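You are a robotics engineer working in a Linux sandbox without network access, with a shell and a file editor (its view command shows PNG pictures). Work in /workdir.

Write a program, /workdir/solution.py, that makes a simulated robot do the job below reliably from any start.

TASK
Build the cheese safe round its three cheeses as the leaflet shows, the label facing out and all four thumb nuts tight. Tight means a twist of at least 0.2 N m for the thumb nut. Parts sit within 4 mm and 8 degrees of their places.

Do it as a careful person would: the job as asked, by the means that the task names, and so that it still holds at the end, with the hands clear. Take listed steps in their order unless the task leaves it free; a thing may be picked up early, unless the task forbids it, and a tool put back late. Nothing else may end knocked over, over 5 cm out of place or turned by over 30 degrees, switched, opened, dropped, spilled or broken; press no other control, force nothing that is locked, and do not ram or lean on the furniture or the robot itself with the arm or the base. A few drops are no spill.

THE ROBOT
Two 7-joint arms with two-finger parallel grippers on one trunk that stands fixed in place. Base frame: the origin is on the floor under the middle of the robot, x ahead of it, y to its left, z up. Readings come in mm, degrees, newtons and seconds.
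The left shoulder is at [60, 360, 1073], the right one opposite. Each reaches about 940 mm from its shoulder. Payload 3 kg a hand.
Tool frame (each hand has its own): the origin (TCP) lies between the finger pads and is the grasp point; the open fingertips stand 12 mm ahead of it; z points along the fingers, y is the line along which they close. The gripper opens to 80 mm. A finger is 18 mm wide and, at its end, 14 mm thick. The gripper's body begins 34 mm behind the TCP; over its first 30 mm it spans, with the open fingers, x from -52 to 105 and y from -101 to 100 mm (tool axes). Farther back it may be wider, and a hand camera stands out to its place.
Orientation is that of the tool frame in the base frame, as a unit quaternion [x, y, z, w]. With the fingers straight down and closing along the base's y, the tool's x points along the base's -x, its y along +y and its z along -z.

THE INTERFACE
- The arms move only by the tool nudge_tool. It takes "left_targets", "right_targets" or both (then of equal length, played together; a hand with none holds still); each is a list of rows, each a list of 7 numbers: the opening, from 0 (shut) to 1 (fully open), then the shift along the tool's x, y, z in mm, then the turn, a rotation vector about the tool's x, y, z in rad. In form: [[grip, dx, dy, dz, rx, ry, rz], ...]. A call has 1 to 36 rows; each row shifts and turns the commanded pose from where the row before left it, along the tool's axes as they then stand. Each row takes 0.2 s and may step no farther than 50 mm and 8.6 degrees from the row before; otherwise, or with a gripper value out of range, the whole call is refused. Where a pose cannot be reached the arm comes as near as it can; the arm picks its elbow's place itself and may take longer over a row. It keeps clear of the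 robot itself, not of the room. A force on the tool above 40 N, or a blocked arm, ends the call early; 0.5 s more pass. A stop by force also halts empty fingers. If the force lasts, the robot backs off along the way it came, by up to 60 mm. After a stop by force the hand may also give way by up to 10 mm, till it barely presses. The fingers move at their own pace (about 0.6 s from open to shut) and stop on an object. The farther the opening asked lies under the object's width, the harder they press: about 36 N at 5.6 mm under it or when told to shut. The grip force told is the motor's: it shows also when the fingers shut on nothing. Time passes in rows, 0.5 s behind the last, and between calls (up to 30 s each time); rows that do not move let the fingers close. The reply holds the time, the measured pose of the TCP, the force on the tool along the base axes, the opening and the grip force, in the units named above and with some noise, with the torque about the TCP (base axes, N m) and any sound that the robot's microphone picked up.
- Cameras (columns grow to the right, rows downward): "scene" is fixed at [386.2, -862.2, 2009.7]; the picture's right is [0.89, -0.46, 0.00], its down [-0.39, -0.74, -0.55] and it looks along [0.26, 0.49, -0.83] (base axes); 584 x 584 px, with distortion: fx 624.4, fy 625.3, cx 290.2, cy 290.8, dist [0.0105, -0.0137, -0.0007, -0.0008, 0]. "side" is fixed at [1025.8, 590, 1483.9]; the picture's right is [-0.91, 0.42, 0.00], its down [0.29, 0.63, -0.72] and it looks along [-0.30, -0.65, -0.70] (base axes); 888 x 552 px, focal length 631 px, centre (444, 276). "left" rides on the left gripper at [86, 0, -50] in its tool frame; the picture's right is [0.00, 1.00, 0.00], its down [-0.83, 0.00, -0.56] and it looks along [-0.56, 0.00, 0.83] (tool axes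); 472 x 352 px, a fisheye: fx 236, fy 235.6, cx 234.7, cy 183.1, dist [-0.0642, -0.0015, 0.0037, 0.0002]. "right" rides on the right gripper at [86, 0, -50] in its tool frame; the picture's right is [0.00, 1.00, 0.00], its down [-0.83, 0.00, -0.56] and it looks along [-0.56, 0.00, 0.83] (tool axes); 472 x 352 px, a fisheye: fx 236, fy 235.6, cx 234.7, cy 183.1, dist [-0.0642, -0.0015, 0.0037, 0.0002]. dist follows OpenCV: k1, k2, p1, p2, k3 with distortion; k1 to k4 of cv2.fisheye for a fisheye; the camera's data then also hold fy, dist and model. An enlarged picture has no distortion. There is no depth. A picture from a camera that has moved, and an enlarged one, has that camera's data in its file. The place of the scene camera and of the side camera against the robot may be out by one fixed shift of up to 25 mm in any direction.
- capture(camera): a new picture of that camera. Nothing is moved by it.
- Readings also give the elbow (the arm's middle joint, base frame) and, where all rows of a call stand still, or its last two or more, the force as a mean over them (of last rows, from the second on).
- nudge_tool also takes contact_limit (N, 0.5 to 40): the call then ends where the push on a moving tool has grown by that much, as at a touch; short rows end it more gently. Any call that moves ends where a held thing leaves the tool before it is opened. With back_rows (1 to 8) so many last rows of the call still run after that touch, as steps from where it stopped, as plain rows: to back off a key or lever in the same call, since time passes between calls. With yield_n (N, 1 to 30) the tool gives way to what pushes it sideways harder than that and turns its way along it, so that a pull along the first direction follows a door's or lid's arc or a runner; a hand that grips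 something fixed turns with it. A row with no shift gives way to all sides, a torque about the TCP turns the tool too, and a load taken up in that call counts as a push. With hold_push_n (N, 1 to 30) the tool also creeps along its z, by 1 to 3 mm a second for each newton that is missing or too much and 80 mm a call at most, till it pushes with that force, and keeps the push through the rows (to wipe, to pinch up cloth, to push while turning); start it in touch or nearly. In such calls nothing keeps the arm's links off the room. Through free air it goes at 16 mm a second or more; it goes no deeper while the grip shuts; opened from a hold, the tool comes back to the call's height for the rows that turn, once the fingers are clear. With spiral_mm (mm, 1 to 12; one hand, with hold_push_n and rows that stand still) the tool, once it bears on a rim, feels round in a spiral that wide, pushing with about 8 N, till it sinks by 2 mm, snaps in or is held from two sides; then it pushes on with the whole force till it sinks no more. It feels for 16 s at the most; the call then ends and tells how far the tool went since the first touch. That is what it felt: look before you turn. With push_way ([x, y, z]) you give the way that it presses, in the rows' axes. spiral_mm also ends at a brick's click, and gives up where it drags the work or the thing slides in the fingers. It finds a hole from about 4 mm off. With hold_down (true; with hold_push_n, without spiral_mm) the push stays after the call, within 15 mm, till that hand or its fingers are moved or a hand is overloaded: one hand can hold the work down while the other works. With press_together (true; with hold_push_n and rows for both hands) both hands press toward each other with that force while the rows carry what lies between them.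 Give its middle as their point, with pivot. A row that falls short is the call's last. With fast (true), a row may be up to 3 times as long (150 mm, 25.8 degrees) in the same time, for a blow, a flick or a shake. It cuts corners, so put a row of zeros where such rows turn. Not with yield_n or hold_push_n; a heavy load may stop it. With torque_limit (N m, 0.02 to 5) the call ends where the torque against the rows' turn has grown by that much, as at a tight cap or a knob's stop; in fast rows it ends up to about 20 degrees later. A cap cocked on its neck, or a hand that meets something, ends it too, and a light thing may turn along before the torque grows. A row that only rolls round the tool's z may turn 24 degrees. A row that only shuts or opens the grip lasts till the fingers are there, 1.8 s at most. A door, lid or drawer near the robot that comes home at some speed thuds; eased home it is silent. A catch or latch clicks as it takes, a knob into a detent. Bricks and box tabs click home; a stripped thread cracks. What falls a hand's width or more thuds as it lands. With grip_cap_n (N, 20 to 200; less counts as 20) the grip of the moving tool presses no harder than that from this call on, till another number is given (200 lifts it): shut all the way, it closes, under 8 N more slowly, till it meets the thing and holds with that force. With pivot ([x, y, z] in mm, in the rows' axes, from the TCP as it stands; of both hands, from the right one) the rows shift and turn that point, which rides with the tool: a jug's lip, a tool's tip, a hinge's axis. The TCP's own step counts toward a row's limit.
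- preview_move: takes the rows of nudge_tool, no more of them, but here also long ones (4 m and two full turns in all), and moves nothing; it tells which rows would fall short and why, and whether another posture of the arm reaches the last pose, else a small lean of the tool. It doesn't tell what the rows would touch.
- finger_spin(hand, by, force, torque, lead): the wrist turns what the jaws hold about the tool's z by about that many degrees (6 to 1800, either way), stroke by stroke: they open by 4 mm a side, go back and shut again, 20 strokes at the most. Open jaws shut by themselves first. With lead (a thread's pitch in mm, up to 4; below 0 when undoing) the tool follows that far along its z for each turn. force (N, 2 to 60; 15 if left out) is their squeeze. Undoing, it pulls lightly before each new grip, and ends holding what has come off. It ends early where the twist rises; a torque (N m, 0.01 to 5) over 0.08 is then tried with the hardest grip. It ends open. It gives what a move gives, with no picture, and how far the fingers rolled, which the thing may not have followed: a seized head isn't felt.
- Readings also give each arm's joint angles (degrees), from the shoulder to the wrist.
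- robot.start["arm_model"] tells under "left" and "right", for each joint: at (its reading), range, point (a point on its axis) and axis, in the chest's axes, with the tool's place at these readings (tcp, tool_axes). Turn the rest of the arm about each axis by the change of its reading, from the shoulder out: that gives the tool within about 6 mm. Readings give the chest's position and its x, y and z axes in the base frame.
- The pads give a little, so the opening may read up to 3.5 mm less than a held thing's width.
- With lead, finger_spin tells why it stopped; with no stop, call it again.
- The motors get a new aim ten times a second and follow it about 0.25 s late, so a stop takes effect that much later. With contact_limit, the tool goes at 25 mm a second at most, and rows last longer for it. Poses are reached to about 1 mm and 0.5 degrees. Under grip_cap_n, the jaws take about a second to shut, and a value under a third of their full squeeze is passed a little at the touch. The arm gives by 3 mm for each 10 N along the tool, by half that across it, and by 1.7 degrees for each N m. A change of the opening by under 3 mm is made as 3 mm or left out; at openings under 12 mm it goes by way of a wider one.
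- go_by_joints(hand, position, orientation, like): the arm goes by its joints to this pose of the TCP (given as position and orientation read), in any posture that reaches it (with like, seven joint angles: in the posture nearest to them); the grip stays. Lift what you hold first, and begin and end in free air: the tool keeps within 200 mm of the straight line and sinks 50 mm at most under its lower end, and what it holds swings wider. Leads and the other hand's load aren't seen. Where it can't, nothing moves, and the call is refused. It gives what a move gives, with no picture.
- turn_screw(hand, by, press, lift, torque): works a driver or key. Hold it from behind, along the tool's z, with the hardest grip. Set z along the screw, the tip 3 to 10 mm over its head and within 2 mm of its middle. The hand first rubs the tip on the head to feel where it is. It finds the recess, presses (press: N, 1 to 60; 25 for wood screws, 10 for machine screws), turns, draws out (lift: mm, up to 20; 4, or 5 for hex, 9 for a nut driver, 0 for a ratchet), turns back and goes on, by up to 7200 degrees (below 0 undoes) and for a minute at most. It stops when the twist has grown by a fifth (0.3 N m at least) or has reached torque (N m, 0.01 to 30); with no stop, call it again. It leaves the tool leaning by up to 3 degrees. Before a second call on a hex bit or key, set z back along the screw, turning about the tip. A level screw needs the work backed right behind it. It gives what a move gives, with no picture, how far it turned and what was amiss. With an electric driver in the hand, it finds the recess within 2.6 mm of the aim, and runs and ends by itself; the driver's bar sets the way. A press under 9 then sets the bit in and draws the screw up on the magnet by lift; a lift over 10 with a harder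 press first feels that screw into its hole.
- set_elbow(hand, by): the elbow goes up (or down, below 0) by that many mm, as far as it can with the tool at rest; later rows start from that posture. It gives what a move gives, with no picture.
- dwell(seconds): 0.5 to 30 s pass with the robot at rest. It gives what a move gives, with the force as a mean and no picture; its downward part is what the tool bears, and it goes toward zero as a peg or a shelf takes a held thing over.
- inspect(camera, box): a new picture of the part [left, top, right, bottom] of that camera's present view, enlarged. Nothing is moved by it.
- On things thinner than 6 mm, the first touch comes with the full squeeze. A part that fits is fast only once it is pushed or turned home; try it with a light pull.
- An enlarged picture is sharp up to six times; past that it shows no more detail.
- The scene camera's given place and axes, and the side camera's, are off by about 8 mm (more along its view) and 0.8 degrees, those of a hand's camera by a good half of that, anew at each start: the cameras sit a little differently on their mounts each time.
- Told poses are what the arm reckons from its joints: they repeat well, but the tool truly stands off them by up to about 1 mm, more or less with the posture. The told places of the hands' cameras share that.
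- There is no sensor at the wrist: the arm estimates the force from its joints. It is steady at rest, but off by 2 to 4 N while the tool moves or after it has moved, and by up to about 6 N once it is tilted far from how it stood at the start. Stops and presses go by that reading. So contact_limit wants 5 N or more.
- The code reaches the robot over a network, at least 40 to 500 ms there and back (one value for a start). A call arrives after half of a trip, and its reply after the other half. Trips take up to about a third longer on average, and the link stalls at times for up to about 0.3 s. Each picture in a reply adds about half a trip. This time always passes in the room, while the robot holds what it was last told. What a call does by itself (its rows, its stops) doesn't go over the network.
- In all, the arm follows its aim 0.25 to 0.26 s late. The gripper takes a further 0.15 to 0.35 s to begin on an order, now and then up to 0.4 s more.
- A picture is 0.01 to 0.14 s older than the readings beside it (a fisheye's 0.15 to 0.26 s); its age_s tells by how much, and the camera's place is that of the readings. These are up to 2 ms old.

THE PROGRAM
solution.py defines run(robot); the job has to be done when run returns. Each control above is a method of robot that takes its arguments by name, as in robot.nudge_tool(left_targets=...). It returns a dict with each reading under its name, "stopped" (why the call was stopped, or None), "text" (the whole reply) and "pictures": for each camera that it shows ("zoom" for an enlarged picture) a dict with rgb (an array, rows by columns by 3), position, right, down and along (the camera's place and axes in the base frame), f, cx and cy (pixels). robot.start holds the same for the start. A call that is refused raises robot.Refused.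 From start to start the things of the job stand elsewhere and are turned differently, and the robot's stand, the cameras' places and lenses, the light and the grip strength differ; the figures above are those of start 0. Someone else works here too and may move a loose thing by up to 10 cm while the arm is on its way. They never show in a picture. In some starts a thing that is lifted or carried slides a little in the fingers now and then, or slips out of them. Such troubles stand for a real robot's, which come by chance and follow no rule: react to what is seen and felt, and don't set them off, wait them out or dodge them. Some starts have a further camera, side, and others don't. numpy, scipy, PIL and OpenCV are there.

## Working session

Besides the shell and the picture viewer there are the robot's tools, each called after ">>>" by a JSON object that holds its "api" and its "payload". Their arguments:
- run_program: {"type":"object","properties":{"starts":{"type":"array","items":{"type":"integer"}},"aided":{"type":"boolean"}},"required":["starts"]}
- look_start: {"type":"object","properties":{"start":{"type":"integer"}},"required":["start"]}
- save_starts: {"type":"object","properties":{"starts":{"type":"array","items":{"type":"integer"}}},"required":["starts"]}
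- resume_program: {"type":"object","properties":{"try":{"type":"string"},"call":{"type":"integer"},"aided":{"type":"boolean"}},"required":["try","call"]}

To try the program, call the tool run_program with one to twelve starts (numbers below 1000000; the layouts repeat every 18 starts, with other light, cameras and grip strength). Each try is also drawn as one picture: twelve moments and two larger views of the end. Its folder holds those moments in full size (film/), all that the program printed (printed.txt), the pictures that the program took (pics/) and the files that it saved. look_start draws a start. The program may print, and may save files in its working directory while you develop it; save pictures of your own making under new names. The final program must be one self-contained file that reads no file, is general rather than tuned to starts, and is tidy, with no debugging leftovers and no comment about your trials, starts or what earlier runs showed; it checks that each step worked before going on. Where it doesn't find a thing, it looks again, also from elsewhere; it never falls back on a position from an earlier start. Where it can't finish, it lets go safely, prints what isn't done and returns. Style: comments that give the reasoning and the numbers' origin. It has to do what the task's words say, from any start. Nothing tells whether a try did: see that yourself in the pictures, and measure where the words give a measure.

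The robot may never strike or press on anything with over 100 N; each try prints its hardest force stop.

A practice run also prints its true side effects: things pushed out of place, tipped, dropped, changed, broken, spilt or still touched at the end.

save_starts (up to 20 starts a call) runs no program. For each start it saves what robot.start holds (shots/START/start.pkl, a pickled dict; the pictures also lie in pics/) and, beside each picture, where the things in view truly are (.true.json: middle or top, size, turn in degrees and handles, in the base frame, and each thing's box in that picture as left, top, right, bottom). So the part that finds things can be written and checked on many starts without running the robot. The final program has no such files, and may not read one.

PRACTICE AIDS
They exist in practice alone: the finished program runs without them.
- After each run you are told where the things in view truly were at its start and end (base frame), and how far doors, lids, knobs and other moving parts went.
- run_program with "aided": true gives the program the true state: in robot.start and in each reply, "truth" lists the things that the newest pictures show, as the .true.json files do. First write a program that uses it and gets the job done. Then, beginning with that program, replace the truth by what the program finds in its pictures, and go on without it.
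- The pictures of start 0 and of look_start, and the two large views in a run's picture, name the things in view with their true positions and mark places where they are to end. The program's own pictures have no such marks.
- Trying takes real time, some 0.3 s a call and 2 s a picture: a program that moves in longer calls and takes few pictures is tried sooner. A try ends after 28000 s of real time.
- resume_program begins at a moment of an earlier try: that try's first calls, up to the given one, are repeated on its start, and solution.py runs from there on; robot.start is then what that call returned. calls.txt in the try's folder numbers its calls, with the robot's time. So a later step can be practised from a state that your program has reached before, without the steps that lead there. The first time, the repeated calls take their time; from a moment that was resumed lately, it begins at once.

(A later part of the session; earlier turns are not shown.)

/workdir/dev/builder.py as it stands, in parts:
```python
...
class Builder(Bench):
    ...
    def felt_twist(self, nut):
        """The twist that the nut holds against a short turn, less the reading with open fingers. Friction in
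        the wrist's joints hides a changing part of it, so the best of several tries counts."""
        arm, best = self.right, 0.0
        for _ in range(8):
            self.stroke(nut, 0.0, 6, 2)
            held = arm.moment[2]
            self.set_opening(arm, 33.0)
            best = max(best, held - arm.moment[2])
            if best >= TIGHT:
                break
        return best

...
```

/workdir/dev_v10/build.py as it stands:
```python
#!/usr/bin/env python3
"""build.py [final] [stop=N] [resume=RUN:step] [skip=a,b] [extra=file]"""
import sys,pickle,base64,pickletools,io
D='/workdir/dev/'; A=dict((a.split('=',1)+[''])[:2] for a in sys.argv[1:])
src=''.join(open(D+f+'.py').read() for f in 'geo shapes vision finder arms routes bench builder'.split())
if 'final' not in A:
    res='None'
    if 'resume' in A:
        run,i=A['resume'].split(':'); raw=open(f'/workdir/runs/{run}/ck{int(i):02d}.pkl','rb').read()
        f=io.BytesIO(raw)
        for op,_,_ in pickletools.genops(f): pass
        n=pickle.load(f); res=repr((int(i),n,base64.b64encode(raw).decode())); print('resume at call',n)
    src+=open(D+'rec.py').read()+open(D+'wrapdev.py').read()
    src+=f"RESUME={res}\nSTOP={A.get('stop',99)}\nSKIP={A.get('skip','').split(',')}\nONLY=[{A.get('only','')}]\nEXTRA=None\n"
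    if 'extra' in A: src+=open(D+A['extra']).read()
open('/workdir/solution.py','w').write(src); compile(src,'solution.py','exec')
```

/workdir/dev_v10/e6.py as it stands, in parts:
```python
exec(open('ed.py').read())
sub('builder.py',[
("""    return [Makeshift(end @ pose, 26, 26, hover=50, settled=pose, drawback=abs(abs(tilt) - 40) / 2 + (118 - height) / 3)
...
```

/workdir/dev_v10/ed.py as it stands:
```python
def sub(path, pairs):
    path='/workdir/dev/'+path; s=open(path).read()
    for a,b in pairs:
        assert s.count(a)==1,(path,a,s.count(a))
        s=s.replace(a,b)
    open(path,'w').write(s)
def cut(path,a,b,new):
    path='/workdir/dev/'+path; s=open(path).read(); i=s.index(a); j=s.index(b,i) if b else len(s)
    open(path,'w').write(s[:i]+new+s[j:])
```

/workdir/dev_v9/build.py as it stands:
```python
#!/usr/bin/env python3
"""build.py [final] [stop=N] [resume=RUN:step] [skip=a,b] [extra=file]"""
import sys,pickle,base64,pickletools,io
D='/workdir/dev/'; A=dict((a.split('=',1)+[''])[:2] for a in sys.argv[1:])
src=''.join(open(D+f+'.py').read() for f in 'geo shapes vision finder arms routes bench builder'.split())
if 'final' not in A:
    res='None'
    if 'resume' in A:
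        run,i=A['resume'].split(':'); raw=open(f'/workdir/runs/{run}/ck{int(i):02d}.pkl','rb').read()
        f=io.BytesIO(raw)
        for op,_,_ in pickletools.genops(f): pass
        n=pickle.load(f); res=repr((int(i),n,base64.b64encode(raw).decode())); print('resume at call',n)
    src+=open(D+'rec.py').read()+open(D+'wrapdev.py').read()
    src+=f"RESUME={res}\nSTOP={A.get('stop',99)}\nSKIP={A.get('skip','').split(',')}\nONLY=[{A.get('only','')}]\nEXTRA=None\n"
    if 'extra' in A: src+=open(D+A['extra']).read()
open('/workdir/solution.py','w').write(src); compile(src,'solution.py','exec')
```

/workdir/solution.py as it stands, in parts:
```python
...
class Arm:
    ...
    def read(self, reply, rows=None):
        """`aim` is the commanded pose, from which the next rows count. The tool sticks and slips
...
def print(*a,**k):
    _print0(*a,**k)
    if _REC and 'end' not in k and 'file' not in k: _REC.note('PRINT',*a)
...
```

```bash
cd /workdir; for s in 96 105; do echo "=== $s"; grep "^\[.*\] T \|===== 3" runs/026_start$s/log.txt | sed -E 's/^\[[0-9]+ [0-9]+\] T //; s/nut \[\(([-0-9.]+), ([0-9.]+)\)\]/y\1 z\2/; s/roof \[([-0-9.]*)\]/R\1/; s/\.0( |$)/\1/g; s/tool /t/; s/Mz /M/; s/ g /g/; s/ w /w/' | paste -d'|' - - - | cut -c1-200; done
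```

```text
=== 96
[34 44] ===== 3 rack|[202 317] ===== 30 exp|on y-49 z909 R-93 t349.45 M0.11g24w24.1
light y26 z908 R-93 t69.80 M0.13g24w23.8|light y114 z907 R-93 t69.38 M0.08g18w23.8|light y-156 z907 R-93 t69.32 M0.20g17w23.8
light y-66 z906 R-93 t69.32 M0.14g18w23.8|light y14 z905 R-93 t69.32 M0.06g18w24.5|light y92 z904 R-93 t69.22 M0.06g19w24.1
light y174 z904 R-93 t69.64 M0.13g18w23.8|light y-56 z903 R-93 t69.64 M0.20g19w24.5|firm y-57 z903 R-93 t69.64 M0.08g24w24.1
firm pic y-57 z903 R-93 t69.64 M0.08g24w24.1|felt held y-57 z903 R-93 t343.56 M0.28g24w24.1|felt open y-57 z903 R-93 t342.98 M0.00g0w33
felt held y-57 z903 R-93 t337.63 M0.36g24w24.5|felt open y-57 z903 R-93 t337.16 M0.20g0w33.3|felt held y-57 z903 R-93 t331.18 M0.15g24w24.5
felt open y-57 z903 R-93 t331.18 M0.03g0w33.3|felt held y-57 z903 R-93 t325.45 M0.21g24w24.1|felt open y-57 z903 R-93 t325.45 M0.16g0w33.3
felt held y-57 z903 R-93 t319.14 M0.17g24w23.8|felt open y-57 z903 R-93 t319.25 M0.19g0w32.6|felt held y-57 z903 R-93 t313.59 M0.49g24w24.1
felt open y-57 z903 R-93 t313.08 M0.19g0w33|felt held y-57 z903 R-93 t307.64 M0.12g24w24.5|felt open y-57 z903 R-93 t307.13 M0.02g0w33.3
felt held y-57 z903 R-93 t301.43 M0.11g24w24.5|felt open y-57 z903 R-93 t301.33 M0.02g0w33.3|rested y-57 z903 R-93 t301.33 M0.01g0w33.3
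hard shut y-57 z903 R-93 t301.33 M0.08g24w24.5|hard 60 y-57 z903 R-93 t241.18 M0.08g24w24.5|hard open y-57 z903 R-93 t241.18 M0.09g0w33.3
undone y25 z903 R-93 t341.36 M0.06g24w23.8|undone open y25 z903 R-93 t341.36 M0.09g0w32.6|step y21 z903 R-93 t337.27 M0.13g24w23.8
step y17 z903 R-93 t333.29 M0.05g24w23.8|step y14 z903 R-93 t329.40 M0.20g24w23.8|step y10 z903 R-93 t325.20 M0.12g24w23.8
step y6 z903 R-93 t321.46 M0.01g24w23.8|step y2 z903 R-93 t317.44 M0.13g24w23.8|step open y2 z903 R-93 t317.44 M0.10g0w32.6
step y-2 z903 R-93 t313.33 M0.12g24w23.8|step y-6 z903 R-93 t309.18 M0.05g24w23.8|step y-10 z903 R-93 t305.38 M0.18g24w23.8
step y-14 z903 R-93 t301.18 M0.09g24w23.8|step y-18 z903 R-93 t297.33 M0.22g24w23.8|step y-22 z903 R-93 t293.16 M0.04g24w23.8
step open y-22 z903 R-93 t293.16 M0.05g0w32.6|step y-25 z903 R-93 t290.78 M0.13g24w23.8|step y-27 z903 R-93 t288.30 M0.13g24w23.8
step y-30 z903 R-93 t285.85 M0.15g24w23.8|step y-32 z903 R-93 t283.40 M0.07g24w23.8|step y-35 z903 R-93 t280.87 M0.16g24w23.8
step y-37 z903 R-93 t278.51 M0.03g24w23.8|step open y-37 z903 R-93 t278.03 M0.14g0w32.6|step y-39 z903 R-93 t275.91 M0.16g24w23.8
step y-42 z903 R-93 t273.24 M0.18g24w23.8|step y-44 z903 R-93 t271.13 M0.21g24w23.8|step y-46 z903 R-93 t268.38 M0.14g24w23.8
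step y-49 z903 R-93 t265.87 M0.24g24w23.8|step y-51 z903 R-93 t263.68 M0.21g24w23.8|step open y-51 z903 R-93 t263.19 M0.04g0w32.6
step y-53 z903 R-93 t261.08 M0.32g24w23.8|step y-54 z903 R-93 t258.55 M0.37g24w23.8|step y-56 z903 R-93 t256.10 M0.26g24w23.8
step y-56 z903 R-93 t253.58 M0.32g24w24.1|step y-56 z903 R-93 t251.04 M0.20g24w24.1|step y-56 z903 R-93 t248.65 M0.06g24w24.5
step open y-56 z903 R-93 t248.24 M-0.05g0w33.3|step y-56 z903 R-93 t245.76 M0.23g24w24.5|step y-56 z903 R-93 t243.34 M0.28g24w24.5
step y-56 z903 R-93 t241.08 M0.29g24w24.5|step y-56 z903 R-93 t238.15 M0.09g24w24.1|step y-56 z903 R-93 t235.95 M0.11g24w24.1
step y-56 z903 R-93 t233.39 M0.09g24w24.1|step open y-56 z903 R-93 t233.39 M0.14g0w33|end y-56 z903 R-93 t233.23 M0.00g0w38.1
[327 546] ===== 31 exp|on nut [] R-93 t365.16 M0.16g24w24.1|light nut [] R-93 t85.54 M0.16g24w24.1
light nut [] R-93 t85.22 M0.14g19w24.5|light nut [] R-93 t84.73 M0.04g19w24.1|light nut [] R-93 t84.73 M0.12g18w23.8
light nut [] R-93 t85.06 M0.10g19w24.1|light nut [] R-93 t85.06 M-0.03g19w24.5|light nut [] R-93 t84.73 M0.17g18w23.8
light nut [] R-93 t84.89 M0.01g18w24.1|firm nut [] R-93 t84.89 M0.01g23w24.1|firm pic nut [] R-93 t84.89 M0.01g23w24.1
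felt held nut [] R-93 t359.20 M0.19g24w24.5|felt open nut [] R-93 t359.20 M0.15g0w33.3|felt held nut [] R-93 t353.12 M0.08g24w24.1
felt open nut [] R-93 t353.00 M0.07g0w33|felt held nut [] R-93 t347.48 M0.42g24w23.8|felt open nut [] R-93 t347.03 M0.21g0w32.6
felt held nut [] R-93 t341.24 M0.29g24w24.1|felt open nut [] R-93 t340.77 M0.13g0w33.3|felt held nut [] R-93 t335.04 M0.38g24w24.5
felt open nut [] R-93 t335.04 M0.19g0w33.3|felt held nut [] R-93 t329.04 M0.04g24w24.5|felt open nut [] R-93 t329.04 M0.17g0w33.3
felt held nut [] R-93 t323.17 M0.14g24w24.1|felt open nut [] R-93 t323.17 M0.13g0w33|felt held nut [] R-93 t317.55 M0.23g24w23.8
felt open nut [] R-93 t316.93 M0.09g0w32.6|rested nut [] R-93 t316.93 M0.09g0w32.6|hard shut nut [] R-93 t317.08 M0.07g24w23.8
hard 60 nut [] R-93 t256.93 M0.25g24w23.8|hard open nut [] R-93 t256.76 M0.10g0w32.6|undone nut [] R-93 t356.79 M0.20g24w23.8
undone open nut [] R-93 t356.79 M0.18g0w32.6|step nut [] R-93 t353.12 M0.14g24w23.8|step nut [] R-93 t348.86 M-0.03g24w23.8
step nut [] R-93 t344.94 M0.14g24w23.8|step nut [] R-93 t340.89 M0.20g24w23.8|step nut [] R-93 t336.93 M0.13g24w23.8
step nut [] R-93 t332.93 M0.16g24w23.8|step open nut [] R-93 t332.93 M0.18g0w32.6|step nut [] R-93 t328.90 M0.11g24w23.8
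step nut [] R-93 t324.83 M0.13g24w23.8|step nut [] R-93 t320.74 M0.09g24w23.8|step nut [] R-93 t316.93 M0.15g24w23.8
step nut [] R-93 t313.08 M0.08g24w23.8|step nut [] R-93 t309.07 M0.01g24w23.8|step open nut [] R-93 t309.07 M0.01g0w32.6
step nut [] R-93 t306.41 M0.30g24w23.8|step nut [] R-93 t303.95 M0.00g24w23.8|step nut [] R-93 t301.59 M0.18g24w23.8
step nut [] R-93 t298.92 M0.11g24w23.8|step nut [] R-93 t296.66 M0.13g24w23.8|step nut [] R-93 t294.08 M-0.02g24w23.8
step open nut [] R-93 t294.08 M-0.03g0w32.6|step nut [] R-93 t291.51 M0.17g24w23.8|step nut [] R-93 t289.22 M0.07g24w23.8
step nut [] R-93 t286.42 M0.12g24w23.8|step nut [] R-93 t284.22 M0.12g24w23.8|step nut [] R-93 t281.70 M0.18g24w23.8
step nut [] R-93 t279.01 M0.22g24w23.8|step open nut [] R-93 t279.01 M0.22g0w32.6|step nut [] R-93 t276.49 M0.25g24w23.8
step nut [] R-93 t273.89 M0.18g23w23.8|step nut [] R-93 t271.78 M0.21g24w23.8|step nut [] R-93 t269.03 M0.37g25w23.8
step nut [] R-93 t266.51 M0.21g24w23.8|step nut [] R-93 t264.16 M0.28g24w23.8|step open nut [] R-93 t264.00 M0.08g0w32.6
step nut [] R-93 t261.89 M0.32g24w23.8|step nut [] R-93 t259.20 M0.30g24w23.8|step nut [] R-93 t256.93 M0.27g24w23.8
step nut [] R-93 t254.47 M0.37g24w24.1|step nut [] R-93 t251.70 M0.30g24w24.1|step nut [] R-93 t249.32 M0.45g24w24.5
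step open nut [] R-93 t248.81 M0.27g0w33.3|end nut [] R-93 t248.81 M0.13g0w38.4|
=== 105
[42 62] ===== 3 rack|[207 352] ===== 30 exp|on nut [] R-91 t352.32 M-0.02g35w24
light nut [] R-91 t72.59 M-0.03g22w24.4|light nut [] R-91 t71.70 M0.04g18w24.4|light nut [] R-91 t72.02 M-0.03g18w23.8
light nut [] R-91 t71.93 M-0.11g17w24.4|light nut [] R-91 t72.18 M-0.02g17w24.4|light nut [] R-91 t72.18 M-0.02g17w23.8
light nut [] R-91 t72.02 M0.01g18w24.4|light nut [] R-91 t72.02 M-0.03g20w24.4|firm nut [] R-91 t72.59 M0.16g35w24.4
firm pic nut [] R-91 t72.59 M0.16g35w24.4|felt held nut [] R-91 t346.11 M0.20g35w24.2|felt open nut [] R-91 t345.99 M-0.05g0w33.2
felt held nut [] R-91 t340.19 M-0.03g35w24.2|felt open nut [] R-91 t339.61 M0.00g0w33.2|felt held nut [] R-91 t333.99 M0.20g35w23.8
felt open nut [] R-91 t333.87 M0.06g0w32.8|felt held nut [] R-91 t328.31 M0.20g34w23.6|felt open nut [] R-91 t327.70 M0.06g0w32.8
felt held nut [] R-91 t322.44 M0.38g35w23.8|felt open nut [] R-91 t321.93 M-0.01g0w32.8|felt held nut [] R-91 t316.06 M0.30g35w24
felt open nut [] R-91 t316.06 M-0.01g0w33.2|felt held nut [] R-91 t310.31 M0.13g35w24.2|felt open nut [] R-91 t309.69 M-0.12g0w33.2
felt held nut [] R-91 t304.05 M-0.01g35w24|felt open nut [] R-91 t303.95 M-0.12g0w32.8|rested nut [] R-91 t303.95 M-0.12g0w32.8
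hard shut nut [] R-91 t303.79 M-0.07g35w23.8|hard 60 nut [] R-91 t243.85 M0.02g35w24|hard open nut [] R-91 t243.85 M-0.04g0w33
undone nut [] R-91 t343.79 M0.00g35w23.6|undone open nut [] R-91 t343.79 M-0.02g0w32.8|step nut [] R-91 t339.83 M0.00g34w23.6
step nut [] R-91 t335.87 M-0.05g35w23.6|step nut [] R-91 t331.76 M-0.09g35w23.6|step nut [] R-91 t327.59 M-0.13g35w23.6
step nut [] R-91 t323.89 M-0.12g35w23.6|step nut [] R-91 t319.65 M-0.07g35w23.6|step open nut [] R-91 t319.65 M-0.08g0w32.8
step nut [] R-91 t315.95 M-0.06g35w23.6|step nut [] R-91 t311.84 M-0.03g35w23.6|step nut [] R-91 t308.05 M-0.09g35w23.6
step nut [] R-91 t303.54 M-0.01g36w23.6|step nut [] R-91 t299.90 M-0.02g35w23.6|step nut [] R-91 t295.99 M-0.05g35w23.6
step open nut [] R-91 t295.58 M-0.04g0w32.8|step nut [] R-91 t293.26 M-0.10g35w23.6|step nut [] R-91 t291.03 M-0.02g35w23.6
step nut [] R-91 t288.23 M-0.02g35w23.6|step nut [] R-91 t286.01 M0.08g35w23.6|step nut [] R-91 t283.65 M0.00g35w23.6
step nut [] R-91 t281.12 M0.09g35w23.6|step open nut [] R-91 t280.55 M-0.10g0w32.8|step nut [] R-91 t278.51 M0.15g35w23.6
step nut [] R-91 t276.32 M0.25g35w23.6|step nut [] R-91 t273.81 M0.23g36w23.6|step nut [] R-91 t271.46 M0.27g35w23.6
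step nut [] R-91 t269.03 M0.30g35w23.6|step nut [] R-91 t266.51 M0.29g35w23.6|step open nut [] R-91 t265.87 M-0.11g0w32.8
step nut [] R-91 t263.84 M0.18g35w23.8|step nut [] R-91 t261.40 M0.18g35w24|step nut [] R-91 t258.88 M0.07g35w24
step nut [] R-91 t256.35 M0.06g36w24.2|step nut [] R-91 t253.58 M0.15g35w24.2|step nut [] R-91 t251.20 M0.11g34w24.2
step open nut [] R-91 t251.04 M-0.05g0w33.2|step nut [] R-91 t248.65 M-0.09g35w24|step nut [] R-91 t246.01 M-0.11g35w23.8
step nut [] R-91 t243.09 M-0.11g35w23.8|step nut [] R-91 t241.08 M0.03g35w23.6|step nut [] R-91 t238.92 M0.07g36w23.6
step nut [] R-91 t236.46 M0.25g35w23.6|step open nut [] R-91 t235.79 M-0.18g0w32.8|end nut [] R-91 t235.95 M-0.07g0w37.6
[399 599] ===== 31 exp|on y59 z909 R-91 t367.68 M0.19g35w24|light y139 z908 R-91 t87.41 M0.03g22w24.2
light y-139 z907 R-91 t87.57 M0.02g18w23.8|light y-58 z907 R-91 t87.57 M-0.01g17w24.4|light y22 z906 R-91 t87.89 M0.08g17w24.4
light y103 z905 R-91 t87.73 M0.01g18w23.8|light y-174 z904 R-91 t87.57 M-0.16g20w24.2|light y-94 z904 R-91 t87.89 M0.01g18w24.6
light y49 z903 R-91 t87.89 M0.12g18w24.2|firm y45 z903 R-91 t88.06 M0.13g35w23.6|firm pic y45 z903 R-91 t88.06 M0.13g35w23.6
felt held y45 z903 R-91 t361.72 M-0.04g36w23.6|felt open y45 z903 R-91 t361.60 M-0.08g0w32.8|felt held y45 z903 R-91 t356.22 M0.16g35w23.8
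felt open y45 z903 R-91 t355.76 M-0.05g0w32.8|felt held y44 z903 R-91 t350.02 M0.19g35w24.2|felt open y44 z903 R-91 t349.56 M-0.10g0w33.2
felt held y44 z903 R-91 t343.79 M0.18g35w24.4|felt open y44 z903 R-91 t343.32 M0.01g0w33.2|felt held y44 z903 R-91 t337.74 M0.17g34w24
felt open y44 z903 R-91 t337.63 M0.06g0w33.2|felt held y44 z903 R-91 t331.51 M-0.01g35w23.6|felt open y44 z903 R-91 t331.51 M0.03g0w32.8
felt held y44 z903 R-91 t326.28 M0.45g35w23.6|felt open y44 z903 R-91 t325.45 M-0.01g0w32.8|felt held y44 z903 R-91 t320.12 M0.35g35w24
felt open y44 z903 R-91 t319.50 M0.04g0w33.2|rested y44 z903 R-91 t319.61 M0.05g0w33.2|hard shut y44 z903 R-91 t319.61 M0.06g35w24
hard 60 y44 z903 R-91 t259.86 M0.13g35w24|hard open y44 z903 R-91 t259.45 M0.08g0w33.2|undone y72 z903 R-91 t359.43 M0.14g35w23.6
undone open y73 z903 R-91 t359.43 M0.08g0w32.8|step y69 z903 R-91 t355.41 M0.17g35w23.6|step y65 z903 R-91 t351.51 M0.11g35w23.6
step y61 z903 R-91 t347.71 M0.22g35w23.6|step y58 z903 R-91 t343.79 M0.25g35w23.6|step y55 z903 R-91 t339.83 M0.20g35w23.6
step y52 z903 R-91 t336.10 M0.37g34w23.6|step open y52 z903 R-91 t335.63 M0.05g0w32.8|step y49 z903 R-91 t331.98 M0.29g35w23.6
step y47 z903 R-91 t328.06 M0.50g35w23.8|step y47 z903 R-91 t324.11 M0.32g35w24|step y47 z903 R-91 t320.01 M0.29g35w24.2
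step y46 z903 R-91 t315.69 M0.17g35w24.4|step y46 z903 R-91 t311.59 M0.05g35w24.2|step open y46 z903 R-91 t311.59 M-0.05g0w33.2
step y46 z903 R-91 t309.33 M0.10g35w24|step y46 z903 R-91 t306.61 M0.05g35w23.8|step y46 z903 R-91 t303.79 M0.13g35w23.6
step y46 z903 R-91 t302.00 M0.25g35w23.6|step y46 z903 R-91 t299.74 M0.36g35w23.6|step y46 z903 R-91 t297.23 M0.36g35w23.8
step open y46 z903 R-91 t296.24 M-0.03g0w32.8|step y46 z903 R-91 t294.65 M0.27g35w24|step y46 z903 R-91 t291.60 M0.13g35w24
step y46 z903 R-91 t289.38 M0.22g35w24.2|step y46 z903 R-91 t286.83 M0.05g35w24.4|step y46 z903 R-91 t284.29 M0.04g35w24.4
step y46 z903 R-91 t281.70 M-0.02g34w24.2|step open y46 z903 R-91 t281.20 M-0.14g0w33.2|step y46 z903 R-91 t279.24 M-0.01g35w24
step y46 z903 R-91 t276.65 M-0.16g35w23.8|step y46 z903 R-91 t273.97 M-0.20g35w23.6|step y46 z903 R-91 t271.62 M0.04g35w23.6
step y46 z903 R-91 t269.51 M0.19g36w23.6|step y46 z903 R-91 t267.25 M0.28g35w23.6|step open y46 z903 R-91 t266.19 M-0.08g0w32.8
step y45 z903 R-91 t264.41 M0.21g35w23.8|step y45 z903 R-91 t262.13 M0.24g35w24|step y45 z903 R-91 t259.61 M0.21g35w24.2
step y45 z903 R-91 t256.76 M0.10g35w24.4|step y45 z903 R-91 t254.15 M0.06g34w24.4|step y45 z903 R-91 t251.86 M-0.05g35w24.2
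step open y45 z903 R-91 t251.45 M-0.10g0w33.2|end y45 z903 R-91 t251.29 M-0.10g0w38.2|
```

```bash
cd /workdir && cat > /tmp/e4.py <<'EOF'
exec(open('dev/ed.py').read())
sub('builder.py',[
('''        """The twist that the nut holds against a short turn, less the reading with open fingers. Friction in
        the wrist's joints hides a changing part of it, so the best of several tries counts."""''',
'''        """The twist that the nut holds against a short turn, less the reading with open fingers. The pads keep up a
        twist only while they climb one of its facets, 30 degrees wide, so the best of tries 6 degrees apart counts."""''')])
EOF
python3 /tmp/e4.py
python3 dev/build.py final && python3 dev/unused.py; awk 'length>120' solution.py | wc -l; wc -l solution.py; grep -n -i "open(\|pickle\|truth\|debug\|trial\|start [0-9]\|earlier run" solution.py; rm -rf dev_v11; cp -r dev dev_v11; cp solution.py final_v11.py; tail -22 solution.py
```

```text
arg goal_cost yaws
[]
0
3052 solution.py
            raise Mishap("the nut doesn't come tight")
        if twist < TIGHT:
            print(f"A nut has come to its stop, but only {twist:.2f} N m of its twist could be felt.")
        self.let_go(arm)
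        self.check_base(arm)
        seat = shift(*rod, EAVES + ROOF)
        self.see_seated(nut, seat, arm.aim)
        nut.seat = seat


def run(robot):
    builder = Builder(robot)
    steps = builder.steps()
    for number, (name, step) in enumerate(steps):
        try:
            builder.carry_out(step)
        except Exception as error:      # whatever it was, nothing may stay in the hands
            print(f"Giving up at '{name}': {error}. Not done: {', '.join(name for name, _ in steps[number:])}.")
            break
    else:
        print("The cheese safe is built.")
    builder.stand_down()
```

```bash
cd /workdir && cmp solution.py final_v11.py && echo same && wc -l solution.py && python3 -c "import ast;ast.parse(open('solution.py').read());print('ok')" && ls runs | tail -5
```

```text
same
3052 solution.py
ok
025_start97
025_start98
025_start99
026_start105
026_start96
```

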